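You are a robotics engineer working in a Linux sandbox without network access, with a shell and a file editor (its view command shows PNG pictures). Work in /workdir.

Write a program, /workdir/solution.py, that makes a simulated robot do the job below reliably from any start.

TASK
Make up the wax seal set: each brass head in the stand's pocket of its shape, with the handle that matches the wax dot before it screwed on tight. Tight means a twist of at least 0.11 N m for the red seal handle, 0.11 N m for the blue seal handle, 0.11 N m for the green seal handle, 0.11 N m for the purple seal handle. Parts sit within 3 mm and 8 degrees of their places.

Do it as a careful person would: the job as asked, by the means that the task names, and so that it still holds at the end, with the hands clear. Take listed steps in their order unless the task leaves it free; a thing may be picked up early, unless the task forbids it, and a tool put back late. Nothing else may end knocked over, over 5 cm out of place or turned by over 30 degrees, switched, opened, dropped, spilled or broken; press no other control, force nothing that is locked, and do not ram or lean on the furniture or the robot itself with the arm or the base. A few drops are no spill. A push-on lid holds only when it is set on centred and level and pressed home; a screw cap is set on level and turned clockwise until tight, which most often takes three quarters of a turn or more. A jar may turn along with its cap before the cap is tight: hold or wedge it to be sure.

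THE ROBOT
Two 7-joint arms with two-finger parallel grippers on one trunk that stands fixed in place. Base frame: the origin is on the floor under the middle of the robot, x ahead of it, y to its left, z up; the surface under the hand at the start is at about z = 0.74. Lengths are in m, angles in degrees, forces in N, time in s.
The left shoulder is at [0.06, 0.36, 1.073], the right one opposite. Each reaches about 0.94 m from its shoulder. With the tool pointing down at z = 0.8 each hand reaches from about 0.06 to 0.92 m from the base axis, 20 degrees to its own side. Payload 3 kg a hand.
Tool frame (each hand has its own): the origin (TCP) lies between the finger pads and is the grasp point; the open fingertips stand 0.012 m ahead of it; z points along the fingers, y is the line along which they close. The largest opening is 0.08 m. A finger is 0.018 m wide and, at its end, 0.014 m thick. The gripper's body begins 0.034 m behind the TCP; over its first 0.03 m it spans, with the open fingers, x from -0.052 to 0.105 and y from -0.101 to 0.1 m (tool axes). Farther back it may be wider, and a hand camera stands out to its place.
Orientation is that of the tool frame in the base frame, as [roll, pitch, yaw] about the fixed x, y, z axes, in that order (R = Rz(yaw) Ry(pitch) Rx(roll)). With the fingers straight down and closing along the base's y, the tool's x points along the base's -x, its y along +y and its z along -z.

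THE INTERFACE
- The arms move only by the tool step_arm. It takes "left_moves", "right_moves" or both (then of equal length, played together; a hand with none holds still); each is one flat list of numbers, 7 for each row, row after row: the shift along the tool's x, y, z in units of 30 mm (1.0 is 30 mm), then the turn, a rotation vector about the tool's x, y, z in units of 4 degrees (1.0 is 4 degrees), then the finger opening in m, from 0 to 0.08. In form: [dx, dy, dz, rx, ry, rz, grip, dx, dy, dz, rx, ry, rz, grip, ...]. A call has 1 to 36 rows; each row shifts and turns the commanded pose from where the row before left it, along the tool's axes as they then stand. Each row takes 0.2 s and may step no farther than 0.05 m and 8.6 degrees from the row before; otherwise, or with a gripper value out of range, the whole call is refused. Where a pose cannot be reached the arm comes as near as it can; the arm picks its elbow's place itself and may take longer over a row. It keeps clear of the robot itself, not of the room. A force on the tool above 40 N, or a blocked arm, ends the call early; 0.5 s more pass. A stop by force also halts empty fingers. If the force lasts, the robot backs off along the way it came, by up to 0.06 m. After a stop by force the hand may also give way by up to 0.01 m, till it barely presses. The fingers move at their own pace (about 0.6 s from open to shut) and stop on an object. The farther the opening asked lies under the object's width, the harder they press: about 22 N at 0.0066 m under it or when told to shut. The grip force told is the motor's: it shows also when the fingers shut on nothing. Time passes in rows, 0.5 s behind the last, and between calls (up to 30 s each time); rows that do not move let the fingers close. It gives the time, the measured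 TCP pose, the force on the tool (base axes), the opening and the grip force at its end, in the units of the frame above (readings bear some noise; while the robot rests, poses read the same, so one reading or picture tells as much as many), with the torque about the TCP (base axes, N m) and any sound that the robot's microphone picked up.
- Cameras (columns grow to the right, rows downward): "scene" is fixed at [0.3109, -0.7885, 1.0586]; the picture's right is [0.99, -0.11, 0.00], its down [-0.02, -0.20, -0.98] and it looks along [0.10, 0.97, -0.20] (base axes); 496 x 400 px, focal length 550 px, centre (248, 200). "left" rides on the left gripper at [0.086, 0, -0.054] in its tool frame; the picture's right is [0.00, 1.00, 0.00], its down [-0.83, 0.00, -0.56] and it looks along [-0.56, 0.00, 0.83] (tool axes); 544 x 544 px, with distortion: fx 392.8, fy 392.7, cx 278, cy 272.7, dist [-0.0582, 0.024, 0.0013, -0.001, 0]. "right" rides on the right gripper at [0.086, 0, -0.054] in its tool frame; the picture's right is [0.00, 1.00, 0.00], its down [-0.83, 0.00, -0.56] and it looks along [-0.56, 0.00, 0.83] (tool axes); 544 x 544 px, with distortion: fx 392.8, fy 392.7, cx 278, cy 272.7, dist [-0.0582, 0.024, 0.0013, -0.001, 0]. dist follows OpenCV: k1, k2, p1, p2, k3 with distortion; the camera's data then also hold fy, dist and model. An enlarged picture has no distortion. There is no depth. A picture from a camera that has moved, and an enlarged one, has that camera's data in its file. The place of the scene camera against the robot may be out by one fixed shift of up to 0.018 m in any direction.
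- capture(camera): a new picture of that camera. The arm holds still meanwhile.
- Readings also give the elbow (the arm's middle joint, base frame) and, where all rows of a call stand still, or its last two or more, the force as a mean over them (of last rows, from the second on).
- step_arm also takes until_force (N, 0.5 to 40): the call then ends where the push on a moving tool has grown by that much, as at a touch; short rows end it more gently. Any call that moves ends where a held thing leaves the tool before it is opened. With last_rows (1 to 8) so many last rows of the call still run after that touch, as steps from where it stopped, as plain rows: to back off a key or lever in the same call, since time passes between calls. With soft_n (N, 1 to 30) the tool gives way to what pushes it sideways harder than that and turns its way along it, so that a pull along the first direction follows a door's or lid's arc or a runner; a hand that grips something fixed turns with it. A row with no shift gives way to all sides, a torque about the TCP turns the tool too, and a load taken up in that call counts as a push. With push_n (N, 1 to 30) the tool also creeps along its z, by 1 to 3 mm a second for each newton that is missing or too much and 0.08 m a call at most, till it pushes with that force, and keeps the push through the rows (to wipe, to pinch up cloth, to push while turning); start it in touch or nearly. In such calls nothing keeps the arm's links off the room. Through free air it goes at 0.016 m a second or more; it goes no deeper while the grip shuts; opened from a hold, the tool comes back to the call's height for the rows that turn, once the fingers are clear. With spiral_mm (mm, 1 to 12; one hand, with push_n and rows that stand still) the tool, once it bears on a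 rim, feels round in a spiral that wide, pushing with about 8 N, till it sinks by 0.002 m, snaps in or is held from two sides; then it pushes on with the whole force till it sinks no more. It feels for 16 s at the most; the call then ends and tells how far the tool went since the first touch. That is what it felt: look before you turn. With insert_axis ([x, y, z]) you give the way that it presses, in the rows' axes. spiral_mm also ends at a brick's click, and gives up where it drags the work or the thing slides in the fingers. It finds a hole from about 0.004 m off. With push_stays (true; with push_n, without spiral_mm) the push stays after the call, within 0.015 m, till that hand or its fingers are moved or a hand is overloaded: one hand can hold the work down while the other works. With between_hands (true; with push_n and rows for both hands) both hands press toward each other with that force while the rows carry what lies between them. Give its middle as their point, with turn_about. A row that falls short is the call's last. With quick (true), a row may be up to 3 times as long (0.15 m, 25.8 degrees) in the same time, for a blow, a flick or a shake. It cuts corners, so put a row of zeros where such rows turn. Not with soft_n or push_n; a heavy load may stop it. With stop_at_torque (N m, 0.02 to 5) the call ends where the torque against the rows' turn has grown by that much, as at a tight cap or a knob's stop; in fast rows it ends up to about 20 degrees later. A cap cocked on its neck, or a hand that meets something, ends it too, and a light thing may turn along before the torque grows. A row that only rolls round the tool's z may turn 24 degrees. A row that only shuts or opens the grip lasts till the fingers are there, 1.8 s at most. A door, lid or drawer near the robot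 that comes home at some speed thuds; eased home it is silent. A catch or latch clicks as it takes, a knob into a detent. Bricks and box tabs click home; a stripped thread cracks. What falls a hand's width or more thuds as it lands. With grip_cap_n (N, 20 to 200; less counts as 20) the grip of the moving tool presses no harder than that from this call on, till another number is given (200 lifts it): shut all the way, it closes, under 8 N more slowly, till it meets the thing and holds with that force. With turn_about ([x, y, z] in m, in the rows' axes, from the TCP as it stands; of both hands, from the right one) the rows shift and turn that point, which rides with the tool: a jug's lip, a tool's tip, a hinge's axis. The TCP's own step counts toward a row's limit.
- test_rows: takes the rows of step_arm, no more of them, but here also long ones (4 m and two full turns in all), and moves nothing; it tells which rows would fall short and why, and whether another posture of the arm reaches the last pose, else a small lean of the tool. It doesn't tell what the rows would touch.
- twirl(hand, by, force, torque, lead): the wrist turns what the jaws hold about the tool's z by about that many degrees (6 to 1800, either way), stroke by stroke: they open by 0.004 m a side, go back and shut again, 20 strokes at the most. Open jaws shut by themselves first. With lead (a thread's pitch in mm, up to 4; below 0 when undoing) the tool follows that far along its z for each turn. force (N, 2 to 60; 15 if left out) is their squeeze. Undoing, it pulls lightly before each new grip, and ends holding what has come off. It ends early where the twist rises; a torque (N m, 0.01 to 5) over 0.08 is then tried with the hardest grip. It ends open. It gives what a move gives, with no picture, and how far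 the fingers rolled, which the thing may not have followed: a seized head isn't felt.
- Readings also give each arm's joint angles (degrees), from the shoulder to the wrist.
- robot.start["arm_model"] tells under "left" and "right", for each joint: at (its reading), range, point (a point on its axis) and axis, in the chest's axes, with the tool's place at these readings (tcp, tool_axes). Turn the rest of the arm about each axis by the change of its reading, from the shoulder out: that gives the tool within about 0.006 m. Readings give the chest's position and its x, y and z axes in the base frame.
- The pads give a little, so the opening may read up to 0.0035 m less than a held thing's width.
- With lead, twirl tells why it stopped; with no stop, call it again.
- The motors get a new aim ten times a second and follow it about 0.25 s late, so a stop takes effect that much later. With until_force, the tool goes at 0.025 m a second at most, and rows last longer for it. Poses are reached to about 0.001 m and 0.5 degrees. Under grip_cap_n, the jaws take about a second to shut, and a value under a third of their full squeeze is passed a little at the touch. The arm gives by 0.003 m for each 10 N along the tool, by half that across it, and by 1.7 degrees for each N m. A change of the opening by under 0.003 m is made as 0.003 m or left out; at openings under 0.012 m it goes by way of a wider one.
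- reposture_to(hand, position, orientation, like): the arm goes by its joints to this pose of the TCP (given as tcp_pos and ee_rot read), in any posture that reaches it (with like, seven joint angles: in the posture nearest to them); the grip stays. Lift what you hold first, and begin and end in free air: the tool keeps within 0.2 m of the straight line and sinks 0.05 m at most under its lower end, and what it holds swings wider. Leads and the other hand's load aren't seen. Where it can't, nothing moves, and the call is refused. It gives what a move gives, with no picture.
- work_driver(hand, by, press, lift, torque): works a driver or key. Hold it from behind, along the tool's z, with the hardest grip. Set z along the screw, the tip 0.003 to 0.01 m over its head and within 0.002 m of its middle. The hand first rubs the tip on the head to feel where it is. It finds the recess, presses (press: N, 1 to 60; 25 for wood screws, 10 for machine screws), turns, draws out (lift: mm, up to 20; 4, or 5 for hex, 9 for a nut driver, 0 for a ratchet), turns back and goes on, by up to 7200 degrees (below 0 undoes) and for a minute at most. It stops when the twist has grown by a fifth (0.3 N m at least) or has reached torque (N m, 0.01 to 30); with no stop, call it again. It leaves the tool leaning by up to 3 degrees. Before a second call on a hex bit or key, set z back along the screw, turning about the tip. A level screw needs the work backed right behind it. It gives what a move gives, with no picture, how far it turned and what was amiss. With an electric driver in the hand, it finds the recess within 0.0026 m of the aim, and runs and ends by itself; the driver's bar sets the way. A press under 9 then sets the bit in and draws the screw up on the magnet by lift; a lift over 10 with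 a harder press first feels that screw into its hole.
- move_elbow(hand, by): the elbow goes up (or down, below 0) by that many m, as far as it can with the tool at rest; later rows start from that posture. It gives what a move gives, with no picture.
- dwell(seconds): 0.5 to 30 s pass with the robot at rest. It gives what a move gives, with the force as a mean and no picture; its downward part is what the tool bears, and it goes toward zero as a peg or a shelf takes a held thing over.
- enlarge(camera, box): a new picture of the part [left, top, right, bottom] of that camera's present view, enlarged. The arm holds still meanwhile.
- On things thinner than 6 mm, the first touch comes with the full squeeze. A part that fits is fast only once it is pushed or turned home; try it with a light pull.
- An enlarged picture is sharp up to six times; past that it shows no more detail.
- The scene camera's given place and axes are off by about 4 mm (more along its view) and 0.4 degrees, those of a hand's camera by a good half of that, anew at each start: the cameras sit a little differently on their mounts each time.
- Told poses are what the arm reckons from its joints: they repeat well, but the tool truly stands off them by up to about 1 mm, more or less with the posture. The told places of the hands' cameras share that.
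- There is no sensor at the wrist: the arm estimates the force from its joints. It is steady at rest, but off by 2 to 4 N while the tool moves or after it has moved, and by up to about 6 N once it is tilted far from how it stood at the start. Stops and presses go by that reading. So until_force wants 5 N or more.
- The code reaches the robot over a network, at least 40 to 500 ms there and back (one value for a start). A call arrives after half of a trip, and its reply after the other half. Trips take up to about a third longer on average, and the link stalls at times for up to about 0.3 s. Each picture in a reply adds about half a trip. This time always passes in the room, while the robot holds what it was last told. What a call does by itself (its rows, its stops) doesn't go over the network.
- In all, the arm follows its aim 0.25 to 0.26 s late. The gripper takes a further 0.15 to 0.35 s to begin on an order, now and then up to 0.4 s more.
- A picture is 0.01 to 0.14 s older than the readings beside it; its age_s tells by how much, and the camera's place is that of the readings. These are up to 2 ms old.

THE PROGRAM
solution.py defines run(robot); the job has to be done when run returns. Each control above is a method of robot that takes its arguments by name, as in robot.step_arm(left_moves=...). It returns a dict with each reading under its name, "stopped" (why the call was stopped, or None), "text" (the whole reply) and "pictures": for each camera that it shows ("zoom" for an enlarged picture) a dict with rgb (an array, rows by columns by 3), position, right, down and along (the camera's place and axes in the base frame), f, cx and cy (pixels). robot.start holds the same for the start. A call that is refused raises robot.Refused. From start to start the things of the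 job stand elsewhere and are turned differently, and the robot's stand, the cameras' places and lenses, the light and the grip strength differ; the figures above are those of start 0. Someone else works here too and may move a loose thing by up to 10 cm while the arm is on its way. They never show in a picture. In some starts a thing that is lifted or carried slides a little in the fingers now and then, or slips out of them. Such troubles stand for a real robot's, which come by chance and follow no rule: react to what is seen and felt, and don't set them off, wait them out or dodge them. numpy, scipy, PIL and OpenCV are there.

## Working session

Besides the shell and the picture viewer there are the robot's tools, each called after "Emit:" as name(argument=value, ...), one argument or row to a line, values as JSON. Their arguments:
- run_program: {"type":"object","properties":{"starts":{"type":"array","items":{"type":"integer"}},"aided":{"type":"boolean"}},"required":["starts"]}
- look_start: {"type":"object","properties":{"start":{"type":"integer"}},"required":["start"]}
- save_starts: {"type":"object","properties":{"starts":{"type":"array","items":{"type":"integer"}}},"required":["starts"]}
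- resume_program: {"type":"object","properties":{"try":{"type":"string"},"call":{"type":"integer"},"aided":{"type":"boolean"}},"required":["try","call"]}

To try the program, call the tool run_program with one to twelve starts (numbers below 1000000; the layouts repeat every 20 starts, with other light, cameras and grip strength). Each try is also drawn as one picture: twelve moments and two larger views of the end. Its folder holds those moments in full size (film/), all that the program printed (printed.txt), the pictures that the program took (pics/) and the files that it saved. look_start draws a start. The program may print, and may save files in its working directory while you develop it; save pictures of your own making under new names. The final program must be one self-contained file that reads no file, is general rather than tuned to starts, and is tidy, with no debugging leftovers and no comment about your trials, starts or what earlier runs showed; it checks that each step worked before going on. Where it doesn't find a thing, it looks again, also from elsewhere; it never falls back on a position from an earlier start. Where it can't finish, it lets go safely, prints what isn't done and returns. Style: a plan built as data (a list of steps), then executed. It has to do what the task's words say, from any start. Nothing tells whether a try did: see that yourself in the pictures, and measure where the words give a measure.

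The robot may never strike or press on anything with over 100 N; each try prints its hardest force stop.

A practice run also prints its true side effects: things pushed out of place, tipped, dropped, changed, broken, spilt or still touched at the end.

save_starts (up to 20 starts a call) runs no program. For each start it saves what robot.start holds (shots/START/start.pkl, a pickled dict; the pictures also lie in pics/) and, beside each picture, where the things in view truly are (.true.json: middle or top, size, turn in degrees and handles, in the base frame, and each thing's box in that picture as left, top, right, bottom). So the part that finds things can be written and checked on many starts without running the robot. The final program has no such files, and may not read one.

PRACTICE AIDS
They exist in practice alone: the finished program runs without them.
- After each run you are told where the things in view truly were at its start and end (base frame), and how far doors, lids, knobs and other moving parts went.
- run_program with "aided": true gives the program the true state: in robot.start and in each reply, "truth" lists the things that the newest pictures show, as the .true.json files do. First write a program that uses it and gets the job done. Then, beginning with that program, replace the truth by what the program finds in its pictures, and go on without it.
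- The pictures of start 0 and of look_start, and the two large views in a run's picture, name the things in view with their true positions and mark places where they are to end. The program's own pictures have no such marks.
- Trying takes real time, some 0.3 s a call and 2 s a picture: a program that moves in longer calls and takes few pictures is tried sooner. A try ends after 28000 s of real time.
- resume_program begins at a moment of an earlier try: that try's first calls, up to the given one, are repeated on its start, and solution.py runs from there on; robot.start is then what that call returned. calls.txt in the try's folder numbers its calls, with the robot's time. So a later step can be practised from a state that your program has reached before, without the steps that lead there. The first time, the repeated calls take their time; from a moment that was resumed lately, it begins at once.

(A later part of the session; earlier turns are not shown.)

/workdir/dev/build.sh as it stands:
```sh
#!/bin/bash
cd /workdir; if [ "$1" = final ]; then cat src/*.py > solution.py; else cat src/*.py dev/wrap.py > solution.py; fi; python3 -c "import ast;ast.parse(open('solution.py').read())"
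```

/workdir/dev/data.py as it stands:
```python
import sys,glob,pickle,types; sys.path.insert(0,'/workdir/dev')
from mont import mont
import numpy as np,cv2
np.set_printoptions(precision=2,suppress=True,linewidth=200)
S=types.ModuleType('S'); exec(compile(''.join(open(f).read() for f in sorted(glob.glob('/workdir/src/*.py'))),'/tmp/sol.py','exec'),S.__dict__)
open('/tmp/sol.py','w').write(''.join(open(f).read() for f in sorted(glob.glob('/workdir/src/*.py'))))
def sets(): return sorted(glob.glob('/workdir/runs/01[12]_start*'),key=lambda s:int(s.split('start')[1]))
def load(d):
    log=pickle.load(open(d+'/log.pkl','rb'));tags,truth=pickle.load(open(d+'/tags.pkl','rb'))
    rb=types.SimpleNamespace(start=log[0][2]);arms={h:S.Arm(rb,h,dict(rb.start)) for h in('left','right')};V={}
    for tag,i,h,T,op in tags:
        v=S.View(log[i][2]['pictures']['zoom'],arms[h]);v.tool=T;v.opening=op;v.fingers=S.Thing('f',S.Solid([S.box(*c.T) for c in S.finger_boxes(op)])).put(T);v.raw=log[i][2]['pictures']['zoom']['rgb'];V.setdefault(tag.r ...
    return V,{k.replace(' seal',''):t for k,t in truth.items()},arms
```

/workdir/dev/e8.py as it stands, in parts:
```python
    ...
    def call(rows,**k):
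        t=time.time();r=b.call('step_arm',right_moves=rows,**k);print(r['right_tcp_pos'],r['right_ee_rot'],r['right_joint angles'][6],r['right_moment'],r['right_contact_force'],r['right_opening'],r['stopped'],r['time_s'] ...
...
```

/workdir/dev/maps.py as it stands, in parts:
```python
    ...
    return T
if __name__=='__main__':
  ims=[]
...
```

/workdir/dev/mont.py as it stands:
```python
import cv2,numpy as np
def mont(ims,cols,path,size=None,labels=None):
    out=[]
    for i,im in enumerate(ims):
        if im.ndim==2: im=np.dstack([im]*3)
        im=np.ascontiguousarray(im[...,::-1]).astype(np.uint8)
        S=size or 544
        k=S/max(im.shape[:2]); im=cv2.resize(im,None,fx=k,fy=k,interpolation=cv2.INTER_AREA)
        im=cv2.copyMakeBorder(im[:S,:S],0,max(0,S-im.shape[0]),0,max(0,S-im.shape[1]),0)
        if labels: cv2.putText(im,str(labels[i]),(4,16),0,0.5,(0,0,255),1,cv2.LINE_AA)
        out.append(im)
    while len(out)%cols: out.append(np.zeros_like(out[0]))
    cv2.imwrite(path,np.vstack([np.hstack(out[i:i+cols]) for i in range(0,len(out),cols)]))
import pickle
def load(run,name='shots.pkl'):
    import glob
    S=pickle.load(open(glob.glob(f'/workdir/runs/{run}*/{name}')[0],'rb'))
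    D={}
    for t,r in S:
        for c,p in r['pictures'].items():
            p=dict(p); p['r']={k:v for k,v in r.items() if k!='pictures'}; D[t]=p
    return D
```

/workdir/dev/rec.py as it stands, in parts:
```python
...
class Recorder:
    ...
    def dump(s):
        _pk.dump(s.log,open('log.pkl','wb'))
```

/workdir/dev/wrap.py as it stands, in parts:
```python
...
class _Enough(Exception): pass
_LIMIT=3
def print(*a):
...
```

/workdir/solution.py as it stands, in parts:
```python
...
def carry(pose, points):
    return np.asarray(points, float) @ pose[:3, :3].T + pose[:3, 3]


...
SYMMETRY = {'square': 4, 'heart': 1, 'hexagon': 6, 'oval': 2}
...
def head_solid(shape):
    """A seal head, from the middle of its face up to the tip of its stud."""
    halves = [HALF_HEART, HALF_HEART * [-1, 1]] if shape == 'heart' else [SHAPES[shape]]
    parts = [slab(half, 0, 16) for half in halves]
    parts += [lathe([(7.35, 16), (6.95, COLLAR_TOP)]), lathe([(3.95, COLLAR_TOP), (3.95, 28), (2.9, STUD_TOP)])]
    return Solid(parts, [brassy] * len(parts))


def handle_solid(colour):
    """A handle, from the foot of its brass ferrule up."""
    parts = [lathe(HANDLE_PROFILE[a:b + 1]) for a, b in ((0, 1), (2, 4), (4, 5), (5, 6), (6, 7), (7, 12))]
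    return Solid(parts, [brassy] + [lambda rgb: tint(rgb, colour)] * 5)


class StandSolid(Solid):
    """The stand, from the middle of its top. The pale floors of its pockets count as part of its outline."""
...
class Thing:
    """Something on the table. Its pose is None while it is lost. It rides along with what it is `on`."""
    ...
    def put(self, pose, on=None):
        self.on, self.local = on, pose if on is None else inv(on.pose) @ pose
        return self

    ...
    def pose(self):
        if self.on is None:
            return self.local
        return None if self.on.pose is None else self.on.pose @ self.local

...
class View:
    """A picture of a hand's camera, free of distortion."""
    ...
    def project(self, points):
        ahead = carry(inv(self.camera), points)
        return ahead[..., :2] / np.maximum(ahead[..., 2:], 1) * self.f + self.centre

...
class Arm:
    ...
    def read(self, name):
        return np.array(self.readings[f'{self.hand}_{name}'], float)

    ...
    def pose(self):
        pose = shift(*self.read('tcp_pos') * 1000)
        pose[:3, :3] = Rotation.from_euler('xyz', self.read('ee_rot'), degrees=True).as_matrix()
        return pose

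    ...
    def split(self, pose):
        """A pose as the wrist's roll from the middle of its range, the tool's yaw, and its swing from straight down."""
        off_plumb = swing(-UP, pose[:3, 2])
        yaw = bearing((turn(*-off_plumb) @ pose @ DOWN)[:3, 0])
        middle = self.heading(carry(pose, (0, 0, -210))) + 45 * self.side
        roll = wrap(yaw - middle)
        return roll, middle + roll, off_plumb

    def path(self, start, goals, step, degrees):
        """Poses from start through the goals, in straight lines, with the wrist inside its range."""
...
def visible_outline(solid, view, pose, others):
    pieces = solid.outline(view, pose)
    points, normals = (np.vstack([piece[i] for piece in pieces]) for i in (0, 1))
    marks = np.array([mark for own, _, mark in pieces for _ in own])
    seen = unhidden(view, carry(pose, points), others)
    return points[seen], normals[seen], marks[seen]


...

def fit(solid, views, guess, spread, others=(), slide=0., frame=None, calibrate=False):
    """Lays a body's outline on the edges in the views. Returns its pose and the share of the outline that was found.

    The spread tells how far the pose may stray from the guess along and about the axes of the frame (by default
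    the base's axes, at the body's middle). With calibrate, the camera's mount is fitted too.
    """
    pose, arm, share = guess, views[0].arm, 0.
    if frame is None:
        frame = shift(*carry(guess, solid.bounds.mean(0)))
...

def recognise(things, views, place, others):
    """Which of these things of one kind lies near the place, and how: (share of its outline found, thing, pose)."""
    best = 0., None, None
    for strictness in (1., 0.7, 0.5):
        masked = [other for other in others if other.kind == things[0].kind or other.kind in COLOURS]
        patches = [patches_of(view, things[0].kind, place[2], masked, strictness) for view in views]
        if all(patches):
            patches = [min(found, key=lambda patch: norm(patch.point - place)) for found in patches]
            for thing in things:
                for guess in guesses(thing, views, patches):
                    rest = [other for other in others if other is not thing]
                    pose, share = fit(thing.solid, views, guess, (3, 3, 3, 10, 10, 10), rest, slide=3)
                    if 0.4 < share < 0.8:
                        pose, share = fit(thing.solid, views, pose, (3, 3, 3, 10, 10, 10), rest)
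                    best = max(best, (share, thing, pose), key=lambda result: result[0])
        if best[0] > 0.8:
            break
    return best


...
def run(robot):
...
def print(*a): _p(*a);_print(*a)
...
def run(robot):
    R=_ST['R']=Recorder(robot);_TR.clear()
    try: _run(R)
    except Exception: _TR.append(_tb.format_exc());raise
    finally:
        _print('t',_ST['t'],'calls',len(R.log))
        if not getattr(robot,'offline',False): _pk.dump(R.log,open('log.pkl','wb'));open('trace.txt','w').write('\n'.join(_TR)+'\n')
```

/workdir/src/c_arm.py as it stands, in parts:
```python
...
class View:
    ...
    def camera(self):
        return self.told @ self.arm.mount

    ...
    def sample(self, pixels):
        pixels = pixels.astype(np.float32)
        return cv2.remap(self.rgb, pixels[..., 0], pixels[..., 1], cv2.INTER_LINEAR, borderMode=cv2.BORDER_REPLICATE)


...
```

View /workdir/runs/014_start12/film.png

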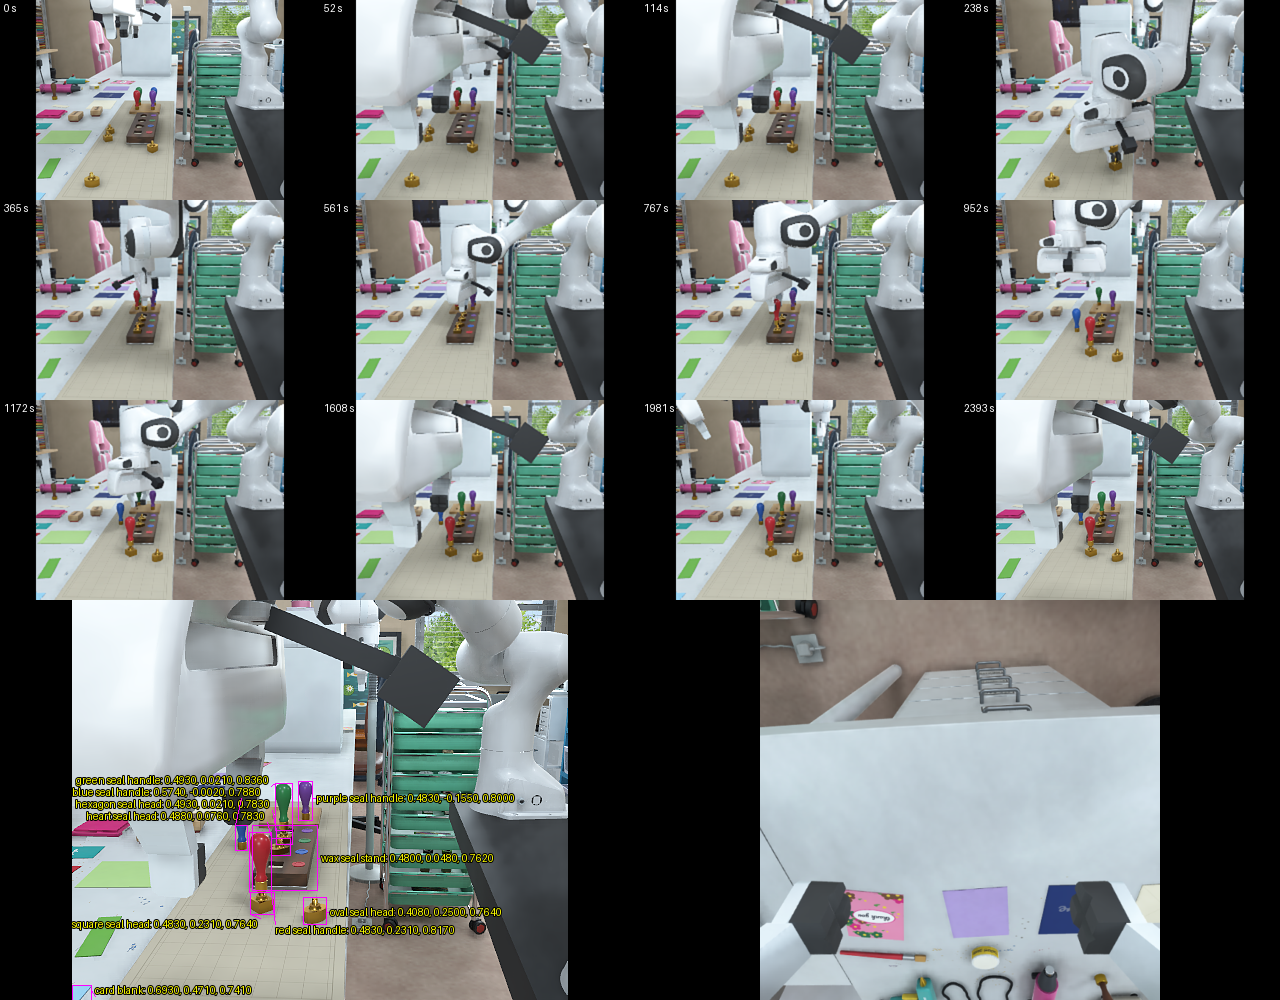

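```bash
cd /workdir && sed -i 's/^_LIMIT=3/_LIMIT=1/' dev/wrap.py && dev/build.sh
```

```text
(no output)
```

Emit:
run_program(
  starts=[12,30],
  aided=true,
)

```text
start 12: the program ran to its end; ended at 347 s after 199 calls; force stops 1, the hardest at 56 N; side effects: ws oval is still touched; picture: runs/015_start12/film.png
truly, at the start (base frame, m): wax seal stand middle [0.48, 0.048, 0.762], turned -86.0 degrees; square seal head middle [0.576, 0.143, 0.764], turned 127.0 degrees; heart seal head middle [0.429, 0.202, 0.764], turned -174.0 degrees; hexagon seal head middle [0.587, 0.085, 0.764], turned -175.0 degrees; oval seal head middle [0.533, 0.385, 0.764], turned 8.0 degrees; red seal handle middle [0.547, -0.15, 0.8], turned -176.0 degrees; blue seal handle middle [0.487, -0.219, 0.8], turned -176.0 degrees; green seal handle middle [0.551, -0.214, 0.8], turned -176.0 degrees; purple seal handle middle [0.483, -0.155, 0.8], turned -176.0 degrees; handle peg holder middle [0.517, -0.185, 0.76], turned -86.0 degrees; rubber stamp middle [0.71, -0.129, 0.753], turned -80.0 degrees; envelope middle [0.739, -0.277, 0.741], turned -85.0 degrees; card scrap middle [0.673, 0.31, 0.741], turned -167.0 degrees; rubber stamp middle [0.765, -0.055, 0.753], turned -86.0 degrees; beige project mat middle [0.5, 0.05, 0.744], turned -86.0 degrees; card blank middle [0.693, 0.471, 0.741], turned -88.0 degrees
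truly, at the end (base frame, m): wax seal stand middle [0.48, 0.048, 0.762], turned -86.0 degrees; square seal head middle [0.485, 0.131, 0.783], turned -176.0 degrees; heart seal head middle [0.488, 0.077, 0.783], turned -86.0 degrees; hexagon seal head middle [0.493, 0.021, 0.783], turned -146.0 degrees; oval seal head middle [0.494, -0.035, 0.79], turned -86.0 degrees; red seal handle middle [0.547, -0.15, 0.8], turned -176.0 degrees; blue seal handle middle [0.488, -0.219, 0.8], turned -176.0 degrees; green seal handle middle [0.551, -0.214, 0.8], turned -176.0 degrees; purple seal handle middle [0.483, -0.155, 0.8], turned -176.0 degrees; beige project mat middle [0.5, 0.05, 0.744], turned -86.0 degrees; handle peg holder middle [0.517, -0.185, 0.76], turned -86.0 degrees; rubber stamp middle [0.71, -0.129, 0.753], turned -80.0 degrees; rubber stamp middle [0.765, -0.055, 0.753], turned -86.0 degrees; card blank middle [0.725, 0.113, 0.741], turned -83.0 degrees; envelope middle [0.739, -0.277, 0.741], turned -85.0 degrees; card scrap middle [0.673, 0.31, 0.741], turned -167.0 degrees
Setback: the left hand did not get through (stopped in row 2 (left hand): the force on the tool changed by as 
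Setback: the left hand did not get through (stopped in row 2 (left hand): the force on the tool changed by as 
t 347.3 calls 200

start 30: the program ran to its end; ended at 391 s after 246 calls; force stops 0; side effects: ws square is still touched; picture: runs/015_start30/film.png
truly, at the start (base frame, m): wax seal stand middle [0.593, 0.002, 0.762], turned -91.0 degrees; square seal head middle [0.638, 0.306, 0.764], turned -112.0 degrees; heart seal head middle [0.673, 0.051, 0.764], turned -150.0 degrees; hexagon seal head middle [0.707, 0.295, 0.764], turned 3.0 degrees; oval seal head middle [0.512, 0.084, 0.764], turned 48.0 degrees; red seal handle middle [0.642, -0.202, 0.8], turned 179.0 degrees; blue seal handle middle [0.577, -0.265, 0.8], turned 179.0 degrees; green seal handle middle [0.64, -0.266, 0.8], turned 179.0 degrees; purple seal handle middle [0.578, -0.201, 0.8], turned 179.0 degrees; handle peg holder middle [0.609, -0.233, 0.76], turned -91.0 degrees; beige project mat middle [0.613, 0.002, 0.744], turned -91.0 degrees; card scrap middle [0.798, 0.256, 0.741], turned -171.0 degrees; rubber stamp middle [0.8, -0.184, 0.753], turned -85.0 degrees; envelope middle [0.818, -0.334, 0.741], turned -89.0 degrees; card blank middle [0.834, 0.056, 0.741], turned -87.0 degrees
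truly, at the end (base frame, m): wax seal stand middle [0.593, 0.002, 0.762], turned -91.0 degrees; square seal head middle [0.606, 0.084, 0.821], turned -91.0 degrees; heart seal head middle [0.603, 0.03, 0.783], turned -91.0 degrees; hexagon seal head middle [0.603, -0.026, 0.783], turned 29.0 degrees; oval seal head middle [0.602, -0.081, 0.783], turned 90.0 degrees; red seal handle middle [0.642, -0.202, 0.8], turned 179.0 degrees; blue seal handle middle [0.577, -0.265, 0.8], turned 179.0 degrees; green seal handle middle [0.64, -0.266, 0.8], turned 179.0 degrees; purple seal handle middle [0.578, -0.201, 0.8], turned 179.0 degrees; beige project mat middle [0.613, 0.002, 0.744], turned -91.0 degrees; card blank middle [0.834, 0.056, 0.741], turned -87.0 degrees; card scrap middle [0.798, 0.256, 0.741], turned -171.0 degrees; handle peg holder middle [0.609, -0.233, 0.76], turned -91.0 degrees; rubber stamp middle [0.861, -0.115, 0.753], turned -91.0 degrees; rubber stamp middle [0.8, -0.184, 0.753], turned -85.0 degrees; ink cube middle [0.908, 0.274, 0.755], turned -101.0 degrees
Setback: the square head would not go into its place.
Setback: the square head would not go into its place.
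t 391.1 calls 247
```

```bash
cd /workdir && cut -c1-175 runs/015_start12/trace.txt; echo; sed -n '11,200p' runs/015_start30/trace.txt | cut -c1-175
```

```text
  18   39 calib 0.92 [ 0.    3.39 -5.22  0.01 -0.16  0.21] [480.3   48.31 774.53   0.02   0.08 -86.17]
  27   67 calib 0.93 [-0.45  2.66  0.97  0.29  0.19 -0.3 ] [479.39  49.15 775.29  -0.07   0.55 -85.7 ]
  32   82 inspect [ 500. -190.  805.] 0.95 ('red handle', 'tilt 0.2 z 761.6', 'true-err [-0.3  0.8  0.8] yaw 0 tilt 0')
  36   91 inspect [ 485. -217.  805.] 0.91 ('blue handle', 'tilt 0.2 z 761.5', 'true-err [0.6 1.  0.7] yaw 0 tilt 0')
  40  100 inspect [ 553. -212.  805.] 0.81 ('green handle', 'tilt 0.2 z 762.5', 'true-err [0.3 0.8 1.7] yaw 0 tilt 0')
  44  110 inspect [ 480. -151.  805.] 0.93 ('purple handle', 'tilt 0.2 z 764.0', 'true-err [-0.5  0.8  3.2] yaw 0 tilt 0')
  49  123 inspect [585.  87. 762.] 0.96 ('hexagon head', 'tilt 0.6 z 749.3', 'true-err [-0.1  0.2  0.3] yaw -0 tilt 0')
  53  134 inspect [574. 145. 762.] 0.98 ('square head', 'tilt 1.3 z 748.7', 'true-err [ 0.1  0.4 -0.3] yaw -1 tilt 0')
  57  145 inspect [430. 201. 762.] 0.96 ('heart head', 'tilt 0.4 z 749.0', 'true-err [ 0.5 -0.2 -0. ] yaw -0 tilt 0')
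  61  155 inspect [534. 384. 762.] 0.97 ('oval head', 'tilt 0.5 z 748.9', 'true-err [ 0.6  0.2 -0.1] yaw -0 tilt 0')
  63  155 MOVE square head left -> stand take [576. 143. 783.] roll -1 lean 0 s 566 put [484. 132. 803.] roll 63 lean 1 s 487 rest 1 cpu 0.1
  65  163   follow square head  0.83 [-0.1  -0.83 -0.21 -0.83  2.12 -1.36] true-err [ 0.3 -0.6 -0.5] yaw -2 tilt 0
  70  170   ease [ 0.04 -0.34  0.68  0.13  0.04  0.3 ]
  76  178   follow square head held 0.95 [ 0.9  -0.47 -0.92 -0.11 -2.75  1.42] true-err [ 0.4 -0.3 -0.1] yaw -0 tilt 0
  76  178   follow stand  0.97 [ 1.25 -0.61 -0.97 -0.19 -0.92 -0.3 ] true-err [ 0.5  0.6 -0.7] yaw 0 tilt 0
  81  185   ease [-0.18  0.16  0.76 -0.1   0.49 -0.27]
  82  187   let go [-0.02  0.23 -0.73  0.28 -0.01  0.13] F [1.4 1.  0. ] op 6.7
  88  192   follow stand  0.92 [-0.06 -0.06 -0.09 -0.46 -0.04 -0.64] true-err [ 0.5  0.5 -0.8] yaw -1 tilt 0
  88  192   follow square head  0.98 [ 0.2  -0.85 -0.19 -0.07  0.7  -0.62] true-err [ 0.9 -0.1  0.1] yaw -1 tilt 0
  90  192 MOVE heart head left -> stand take [430. 201. 783.] roll -31 lean 0 s 410 put [489.  77. 801.] roll 67 lean 1 s 516 rest 1 cpu 0.0
  92  198   follow heart head  0.99 [-0.2  -0.59 -0.26  0.25  0.01 -0.11] true-err [ 0.3 -0.6 -0.3] yaw -0 tilt 0
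  96  204   ease [-0.16  0.17  0.42  0.45 -0.05 -0.01]
 102  213   follow heart head held 0.98 [ 0.01  0.16  0.   -0.16 -1.54 -0.3 ] true-err [ 0.6 -0.3 -0.5] yaw 1 tilt 1
 102  213   follow stand  0.98 [ 0.15 -0.01  0.27  0.54  0.12  0.46] true-err [ 0.6  0.5 -0.5] yaw -0 tilt 0
 109  221   ease [ 0.22  0.22 -0.05  0.05  0.4   0.22]
 110  223   let go [ 0.23 -0.11 -0.15 -0.15 -0.1   0.23] F [ 0.7 -1.2  0.2] op 7.0
 116  229   follow stand  0.87 [ 0.2   0.4   0.04 -0.25  0.18 -0.26] true-err [ 0.8  0.9 -0.4] yaw -0 tilt 0
 116  229   follow heart head  0.92 [ 0.06  0.29  0.28 -0.06  0.71 -0.29] true-err [ 0.7 -0.1  0.1] yaw -1 tilt 0
 118  229 MOVE hexagon head left -> stand take [587.  85. 783.] roll 33 lean 0 s 600 put [493.  22. 802.] roll 72 lean 0 s 552 rest 0 cpu 0.1
 120  233   follow hexagon head  0.89 [ 0.53 -0.27 -0.29  0.44 -0.22  0.4 ] true-err [ 0.6 -0.2  0. ] yaw 0 tilt 0
 124  239   ease [-0.28 -0.22 -0.49 -0.13 -0.11 -0.22]
 130  246   follow hexagon head held 0.93 [ 0.22  0.05  3.92 -0.13 -0.87  0.49] true-err [ 1.3 -0.5  0.2] yaw 0 tilt 0
 130  246   follow stand  0.88 [ 1.01 -0.65 -0.91 -0.15 -0.69 -0.08] true-err [ 1.8  0.3 -1.4] yaw -1 tilt 0
 137  254   ease [ 0.04  0.64  0.06  0.06 -0.19 -0.11]
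 138  256   let go [-0.14 -0.51 -0.94  0.26  0.21 -0.11] F [ 0.1 -0.8  0.7] op 6.4
 144  262   follow stand  0.93 [ 0.65 -0.7  -0.92  0.48 -0.61  0.36] true-err [ 2.5 -0.4 -2.3] yaw -0 tilt 0
 144  262   follow hexagon head  0.94 [-0.19  0.31  0.11  0.38  0.77  0.26] true-err [ 0.9  0.3 -0. ] yaw -0 tilt 0
 146  262 MOVE oval head left -> stand take [534. 385. 783.] roll -25 lean 0 s 481 put [498. -34. 800.] roll -74 lean 2 s 589 rest 2 cpu 0.0
 148  267   follow oval head  1.00 [ 0.05 -0.53 -0.07  0.01  0.    0.52] true-err [ 0.7 -0.2 -0.2] yaw 0 tilt 0
 152  273   ease [-0.21  0.27  0.23  0.1   0.29  0.06]
 158  283   follow oval head held 1.00 [ 0.32  0.05 -0.05  0.06 -1.76 -0.56] true-err [-0.7 -0.2  0.6] yaw 0 tilt 2
 158  283   follow stand  0.83 [-5.91 -0.83 -3.49 -0.88  4.62  0.22] true-err [-3.4 -1.2 -5.8] yaw 0 tilt 0
 163  290   ease [-0.12  0.15  2.46  0.25  0.06  0.23]
 164  291 STOP stopped in row 3 (left hand): the force on the tool changed by as much as was asked; the commanded pose now lies on the row's line, as far along as th
 167  293   follow oval head held 0.99 [-0.1   0.2  -0.42  0.11  3.4  -0.69] true-err [-0.5 -0.7  0.8] yaw 0 tilt 3
 167  293   follow stand  0.80 [-0.76 -0.25 -0.12  0.13  0.14 -0.13] true-err [-4.2 -1.5 -5.9] yaw -0 tilt 0
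 170  298 STOP stopped in row 2 (left hand): the force on the tool changed by as much as was asked; the commanded pose now lies on the row's line, as far along as th
 170  298 Setback: the left hand did not get through (stopped in row 2 (left hand): the force on the tool changed by as much as was asked; the commanded pose now lies on the r
 180  319 inspect [409. 250. 765.] 0.95 ('oval head', 'tilt 0.2 z 748.6', 'true-err [ 0.1 -0.2 -0.4] yaw -1 tilt 0')
 182  319 MOVE oval head left -> stand take [409. 251. 783.] roll 3 lean 0 s 374 put [495. -35. 796.] roll -75 lean 3 s 598 rest 3 cpu 0.0
 184  325   follow oval head  1.00 [ 0.16 -0.28  0.02 -0.01  0.05  0.63] true-err [ 0.2 -0.4 -0.4] yaw -0 tilt 0
 190  333   ease [ 0.27  0.21  0.64 -0.14 -0.02 -0.18]
 191  334 STOP stopped in row 1 (left hand): the force on the tool passed its limit at 56 N (the readings are from after the stop); the commanded pose is now the mea
 196  342   follow oval head held 0.99 [ 1.43  0.43  3.96  0.   -1.51  0.29] true-err [-0.  -0.8  0.2] yaw -0 tilt 2
 196  342   follow stand  0.76 [-0.75 -0.21 -0.71  0.17  0.18 -0.07] true-err [-4.9 -1.7 -6.6] yaw -0 tilt 0
 199  347 STOP stopped in row 2 (left hand): the force on the tool changed by as much as was asked; the commanded pose now lies on the row's line, as far along as th
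 199  347 Setback: the left hand did not get through (stopped in row 2 (left hand): the force on the tool changed by as much as was asked; the commanded pose now lies on the r

  65  160 inspect [704. 291. 762.] 0.98 ('hexagon head', 'tilt 0.2 z 748.7', 'true-err [-0.2  0.2 -0.3] yaw 0 tilt 0')
  69  170 inspect [637. 304. 762.] 0.99 ('square head', 'tilt 0.6 z 749.0', 'true-err [-0.2  0.2 -0. ] yaw 0 tilt 0')
  71  170 MOVE oval head left -> stand take [512.  84. 783.] roll 19 lean 0 s 536 put [603. -81. 802.] roll 68 lean 0 s 702 rest 0 cpu 0.0
  73  178   follow oval head  0.99 [ 0.29 -0.5   0.26  0.17 -0.02 -0.48] true-err [ 0.7 -0.1  0.1] yaw -1 tilt 0
  77  184   ease [-0.02  0.17  0.49 -0.1   0.07 -0.31]
  83  191   follow oval head held 0.98 [ 0.39  0.38 -0.06  0.5  -1.19  0.68] true-err [ 0.5 -0.5  0.4] yaw -2 tilt 1
  83  191   follow stand  0.88 [ 0.3   0.46  0.28  0.11 -0.3  -0.67] true-err [ 0.4 -0.   0.1] yaw -0 tilt 0
  88  198   ease [ 0.27 -0.05 -0.34  0.05 -0.02  0.1 ]
  89  200   let go [-0.38  0.01 -0.15  0.15 -0.11 -0.4 ] F [ 0.3 -2.8  2.1] op 6.6
  95  205   follow stand  0.81 [ 0.06 -0.07  0.32  0.34  0.02  0.42] true-err [ 0.5 -0.1  0.5] yaw 0 tilt 0
  95  205   follow oval head  0.93 [-0.09  0.11  0.29  0.07  0.8   0.55] true-err [0.7 0.2 0.5] yaw -0 tilt 0
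  97  205 MOVE hexagon head left -> stand take [707. 295. 783.] roll 9 lean 0 s 655 put [604. -26. 802.] roll 65 lean 1 s 670 rest 1 cpu 0.1
  99  210   follow hexagon head  0.89 [ 0.63 -0.26 -0.02  0.55 -0.19  0.18] true-err [ 0.4  0.  -0.3] yaw 0 tilt 0
 103  216   ease [-0.15 -0.44 -0.34  0.13 -0.42  0.17]
 109  224   follow hexagon head held 0.90 [-0.1   0.24 -0.27  0.63 -0.65  0.34] true-err [ 0.7  0.6 -0.2] yaw -1 tilt 1
 109  224   follow stand  0.86 [-0.2   0.42 -0.4  -0.35 -0.08 -0.48] true-err [0.3 0.3 0.1] yaw -0 tilt 0
 116  232   ease [-0.5   0.92  0.28 -0.15  0.16  0.32]
 117  234   let go [-0.11 -0.54 -0.33 -0.15 -0.03 -0.18] F [ 2.4 -1.7  1.1] op 6.6
 123  240   follow stand  0.85 [ 0.74 -0.34 -0.66 -0.51 -0.02 -0.04] true-err [ 1.  -0.  -0.6] yaw -0 tilt 0
 123  240   follow hexagon head  0.92 [-0.32 -0.15 -0.    0.05  0.72  0.21] true-err [ 0.1 -0.1  0.4] yaw 0 tilt 0
 125  240 MOVE heart head left -> stand take [674.  51. 783.] roll -4 lean 0 s 692 put [605.  30. 801.] roll 60 lean 1 s 639 rest 1 cpu 0.0
 127  244   follow heart head  0.98 [ 0.35 -0.49 -0.13  0.25  0.15 -0.05] true-err [ 0.6 -0.   0.2] yaw -1 tilt 0
 131  251   ease [ 0.16  0.11  0.1  -0.08  0.02  0.29]
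 137  258   follow heart head held 0.99 [-0.07  0.4   0.12  0.13 -1.16 -0.09] true-err [0.6 0.2 0.4] yaw -1 tilt 1
 137  258   follow stand  0.85 [-0.77  0.29 -0.26  1.14 -0.05  0.6 ] true-err [ 0.2  0.3 -0.9] yaw 0 tilt 0
 142  264   ease [ 0.18  0.18  0.48 -0.21  0.1   0.23]
 143  266   let go [-0.37  0.46 -0.43  0.3   0.51 -0.26] F [ 1.8 -1.6  1.3] op 6.6
 149  272   follow stand  0.86 [ 0.72  0.19 -1.07 -0.55 -1.26 -0.49] true-err [ 1.   0.5 -1.9] yaw -0 tilt 0
 149  272   follow heart head  0.92 [-0.1   0.31  0.35 -0.21  0.23 -0.26] true-err [ 0.9 -0.   0.3] yaw 0 tilt 0
 151  272 MOVE square head left -> stand take [638. 306. 783.] roll 14 lean 0 s 586 put [606.  85. 801.] roll 56 lean 2 s 609 rest 2 cpu 0.1
 153  276   follow square head  0.81 [ 0.48 -0.57 -0.23 -1.54  1.14 -1.42] true-err [ 0.3 -0.2 -0.3] yaw -1 tilt 0
 161  286   ease [0.75 1.02 0.19 0.08 0.15 0.41]
 167  293   follow square head held 0.96 [ 0.98  1.27 -1.03  0.03 -1.91 -2.4 ] true-err [ 0.4  0.4 -0.2] yaw 0 tilt 2
 167  293   follow stand  0.84 [-0.27 -0.16 -0.43 -0.12  0.08 -0.09] true-err [ 0.7  0.3 -2.4] yaw -0 tilt 0
 174  301   ease [-0.42 -0.56 -0.67  0.15  0.24 -0.18]
 175  304 STOP stopped in row 6 (left hand): the force on the tool changed by as much as was asked; the commanded pose now lies on the row's line, as far along as th
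 178  305   follow square head held 0.98 [ 0.65  0.07 -0.69  0.21 -0.99 -0.02] true-err [0.7 0.  1. ] yaw 0 tilt 0
 178  305   follow stand  0.87 [ 0.21 -0.26  0.52 -0.03  0.16 -0.  ] true-err [ 0.9  0.  -1.9] yaw -0 tilt 0
 185  313   ease [ 0.35 -0.83 -0.03 -0.21  0.41 -0.18]
 186  315 STOP stopped in row 5 (left hand): the force on the tool changed by as much as was asked; the commanded pose now lies on the row's line, as far along as th
 189  317   follow square head held 0.97 [-0.04  0.39 -0.13  0.08  0.39  0.04] true-err [0.4 0.1 1.1] yaw -0 tilt 1
 189  317   follow stand  0.89 [-0.29  0.23  0.45 -0.02  0.16 -0.03] true-err [ 0.6  0.3 -1.4] yaw -0 tilt 0
 195  324   ease [ 0.27  0.05  0.03 -0.01 -0.25  0.2 ]
 196  326 STOP stopped in row 5 (left hand): the force on the tool changed by as much as was asked; the commanded pose now lies on the row's line, as far along as th
 197  328 Setback: the square head would not go into its place.
 207  345 inspect [543. 208. 766.] 0.95 ('square head', 'tilt 1.0 z 748.8', 'true-err [ 0.4 -0.2 -0.2] yaw -0 tilt 0')
 209  345 MOVE square head left -> stand take [542. 209. 783.] roll 5 lean 0 s 511 put [606.  85. 801.] roll 56 lean 1 s 610 rest 1 cpu 0.1
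 211  350   follow square head  0.81 [ 0.34 -0.93 -0.15 -1.05  1.64 -1.52] true-err [ 0.9 -0.9 -0.3] yaw -2 tilt 0
 215  356   ease [0.17 0.13 0.15 0.25 0.12 0.24]
 221  363   follow square head held 0.97 [ 1.97  0.58 -1.26 -0.71 -2.43 -1.14] true-err [-0.   0.3  0.2] yaw -0 tilt 2
 221  363   follow stand  0.89 [-0.09  0.17 -0.19 -0.03 -0.02  0.  ] true-err [ 0.5  0.4 -1.6] yaw -0 tilt 0
 226  369   ease [ 0.04 -0.1  -0.43  0.16  0.   -0.01]
 227  371 STOP stopped in row 6 (left hand): the force on the tool changed by as much as was asked; the commanded pose now lies on the row's line, as far along as th
 230  373   follow square head held 0.96 [ 0.27 -0.08 -0.57  0.55 -0.46 -0.02] true-err [-0.   0.2  1.2] yaw -0 tilt 1
 230  373   follow stand  0.91 [-0.32 -0.14  0.67  0.09  0.38  0.02] true-err [ 0.2  0.3 -0.9] yaw -0 tilt 0
 233  377   ease [ 0.12  0.09  0.1  -0.12 -0.05 -0.01]
 237  380   follow square head held 0.94 [ 0.75  0.66 -0.26  1.65  0.   -0.2 ] true-err [-0.8  1.3  1.5] yaw -0 tilt 1
 237  380   follow stand  0.91 [-0.24  0.08  0.09 -0.01  0.   -0.02] true-err [-0.   0.4 -0.8] yaw -0 tilt 0
 244  388   ease [-0.27 -1.48 -0.59  0.01 -0.55 -0.05]
 245  389 STOP stopped in row 3 (left hand): the force on the tool changed by as much as was asked; the commanded pose now lies on the row's line, as far along as th
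 246  391 Setback: the square head would not go into its place.
```

```bash
cd /workdir && cat > dev/replay.py <<'E'
"""Replays a recorded run with that run's own solution.py, and stores the arguments of each follow/recognise call."""
import sys,glob,pickle,types,copy,os,re
import numpy as np,cv2
class Done(BaseException): pass
class Fake:
    class Refused(Exception): pass
    def __init__(s,d):
        s.log=pickle.load(open(d+'/log.pkl','rb'));s.start=s.log[0][2];s.i=0
        s.pics=sorted(glob.glob(d+'/pics/*_zoom.png'),key=lambda f:int(os.path.basename(f).split('_')[0]));s.k=0
    def __getattr__(s,n):
        def f(**k):
            s.i+=1
            if s.i>=len(s.log): raise Done()
            m,_,r=s.log[s.i]
            if m!=n: print('diverged at',s.i,m,n);raise Done()
            if isinstance(r,str): raise s.Refused(r)
            r=copy.deepcopy(r)
            if n=='enlarge': r['pictures']['zoom']['rgb']=cv2.imread(s.pics[s.k])[...,::-1].copy();r['pictures']['zoom']['file']=s.pics[s.k];s.k+=1
            return r
        return f
def freeze(t): return (t.name,t.kind,None if t.pose is None else t.pose.copy())
def replay(d):
    M=types.ModuleType('M');exec(compile(open(d+'/solution.py').read(),d+'/solution.py','exec'),M.__dict__);M._ST['offline']=True;M._print=lambda *a:None
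    rb=Fake(d);cases=[];vi=M.View.__init__
    def init(s,p,a): vi(s,p,a);s.pic={k:v for k,v in p.items() if k!='rgb'};s.op=a.opening;s.tool=a.pose
    M.View.__init__=init
    def vs(views): return [(v.pic,v.arm.hand,v.arm.mount.copy(),v.op,v.tool) for v in views]
    def tr(): return copy.deepcopy(M._ST['R'].truth)
    fo,re_,fi=M.follow,M.recognise,M.fit
    def follow(t,views,others,*a,**k):
        r=fo(t,views,others,*a,**k);cases.append(dict(fn='follow',call=rb.i,thing=freeze(t),views=vs(views),others=[freeze(o) for o in others],args=a,kw=k,out=r,truth=tr()));return r
    def recognise(things,views,place,others):
        r=re_(things,views,place,others);cases.append(dict(fn='recognise',call=rb.i,things=[t.name for t in things],views=vs(views),place=place,others=[freeze(o) for o in others],out=(r[0],r[1] and r[1].name,r[2]),truth=tr()));return r
    def fit(solid,views,guess,*a,**k):
        v=vs(views);r=fi(solid,views,guess,*a,**k)
        if k.get('calibrate'): cases.append(dict(fn='calib',call=rb.i,views=v,guess=guess,out=r,truth=tr()))
        return r
    M.follow,M.recognise,M.fit=follow,recognise,fit
    try: M.run(rb)
    except Done: pass
    pickle.dump(cases,open(d+'/cases.pkl','wb'));return M,cases
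if __name__=='__main__':
    for d in sys.argv[1:]: M,c=replay(d);print(d,len(c),len(M._TR))
E
cat >> dev/data.py <<'E'

_SOL={}
def thing(f):
    n,kind,P=f;w=n.split()[0]
    if n not in _SOL: _SOL[n]=S.StandSolid() if n=='stand' else S.DOT if n=='wax dot' else S.PEG if n=='peg' else S.head_solid(w) if 'head' in n else S.handle_solid(w)
    return S.Thing(n,_SOL[n],kind,S.SYMMETRY.get(w,0)).put(P)
def views(c,arm=None):
    out=[]
    for pic,hand,mount,op,tool in c['views']:
        arm=arm or types.SimpleNamespace(hand=hand,mount=mount.copy());arm.opening=op;arm.pose=tool
        v=S.View(dict(pic,rgb=cv2.imread(pic['file'])[...,::-1]),arm);v.tool=tool;out.append(v)
    return out
def cases(pat):
    out=[]
    for d in sorted(glob.glob('/workdir/runs/'+pat)):
        for c in pickle.load(open(d+'/cases.pkl','rb')): c['run']=d.split('/')[-1];out.append(c)
    return out
def draw(v,items,others=(),gain=1):
    im=(v.rgb*gain).clip(0,255).astype(np.uint8).copy()
    for (solid,P),col in zip(items,((255,0,255),(0,255,0),(0,255,255))):
        p,n,m=S.visible_outline(solid,v,P,others)
        for q in v.project(S.carry(P,p)): cv2.circle(im,tuple(np.round(q*16).astype(int)),12,col,-1,cv2.LINE_AA,4)
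    return im
E
cd dev && time OMP_NUM_THREADS=1 python3 replay.py /workdir/runs/015_start12 /workdir/runs/015_start30 && cat > t7.py <<'E'
from data import *
C=cases('015_start12');ims=[]
ref=[c for c in C if c['fn']=='calib'][1]['out'][0]
for c in C:
    if c['fn']=='follow' and c['thing'][0]=='stand' and c['call'] in (130,158):
        t=thing(c['thing']);O=[thing(o) for o in c['others']]
        ims+=[draw(v,[(t.solid,c['out'][0]),(t.solid,ref)],O,1.3) for v in views(c)]
mont(ims,2,'../v/a.png',700)
E
python3 t7.py
```

```text
/workdir/runs/015_start12 34 57
/workdir/runs/015_start30 42 71
real	0m46.155s
user	0m44.165s
sys	0m0.621s
```

View /workdir/v/a.png

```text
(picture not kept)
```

```bash
cd /workdir/dev && cat > t8.py <<'E'
from data import *
# unwrap the stand's side faces in the calibration views, at the pose fitted without bottom edges
ims=[]
for run in ('015_start12','015_start30'):
  C=cases(run)
  for c in [c for c in C if c['fn']=='calib']:
    P=c['out'][0];V=views(c);V[0].arm.mount=[d for d in C if d['fn']!='calib' and d['views'][0][1]==V[0].arm.hand][0]['views'][0][2] if any(d['fn']!='calib' and d['views'][0][1]==V[0].arm.hand for d in C) else None
    if V[0].arm.mount is None: continue
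    for v in V:
        e=S.carry(S.inv(P),v.camera[:3,3])
        if abs(e[1])<90: continue
        x,z=np.meshgrid(np.arange(-125,125,.4),np.arange(4,-34,-.2));pts=np.stack([x,np.sign(e[1])*40+0*x,z],-1)
        im=v.sample(v.project(S.carry(P,pts))).clip(0,255).astype(np.uint8)
        for zz in (0,-20,-23,-26): im[int((4-zz)/.2),::12]=(0,255,0)
        ims.append(im)
ims=ims[:8];ims+=[0*ims[0]]*(len(ims)%2)
cv2.imwrite('../v/a.png',np.vstack([np.hstack(ims[i:i+2]) for i in range(0,len(ims),2)])[...,::-1])
E
python3 t8.py
```

```text
(no output)
```

View /workdir/v/a.png

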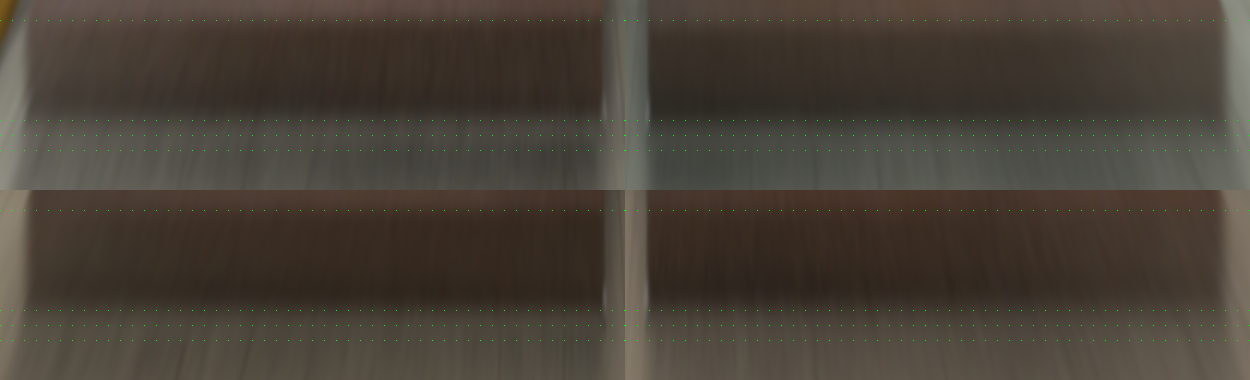

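```bash
cd /workdir/dev && cat > t9.py <<'E'
from mont import *
import glob,json
ims=[]
for r in ('003','004','007'):
    try: D=load(r)
    except Exception as e: print(r,e);continue
    for k,p in D.items():
        if abs(p['along'][2])<.5: ims.append((r+k,p['rgb']))
print([k for k,_ in ims])
im=cv2.imread('/workdir/start0/pics/000_scene.png')
sc=cv2.imread('/workdir/shots/0/pics/000_scene.png')[230:350,240:380,::-1]
mont([i for _,i in ims[:2]]+[cv2.resize(sc,None,fx=4,fy=4,interpolation=cv2.INTER_CUBIC)],3,'../v/a.png',500)
E
python3 t9.py
```

```text
['003blue', '003blue2', '003scene', '004helds', '004hhovers', '007hov', '007touch', '007tw0', '007tw1', '007tw2']
```

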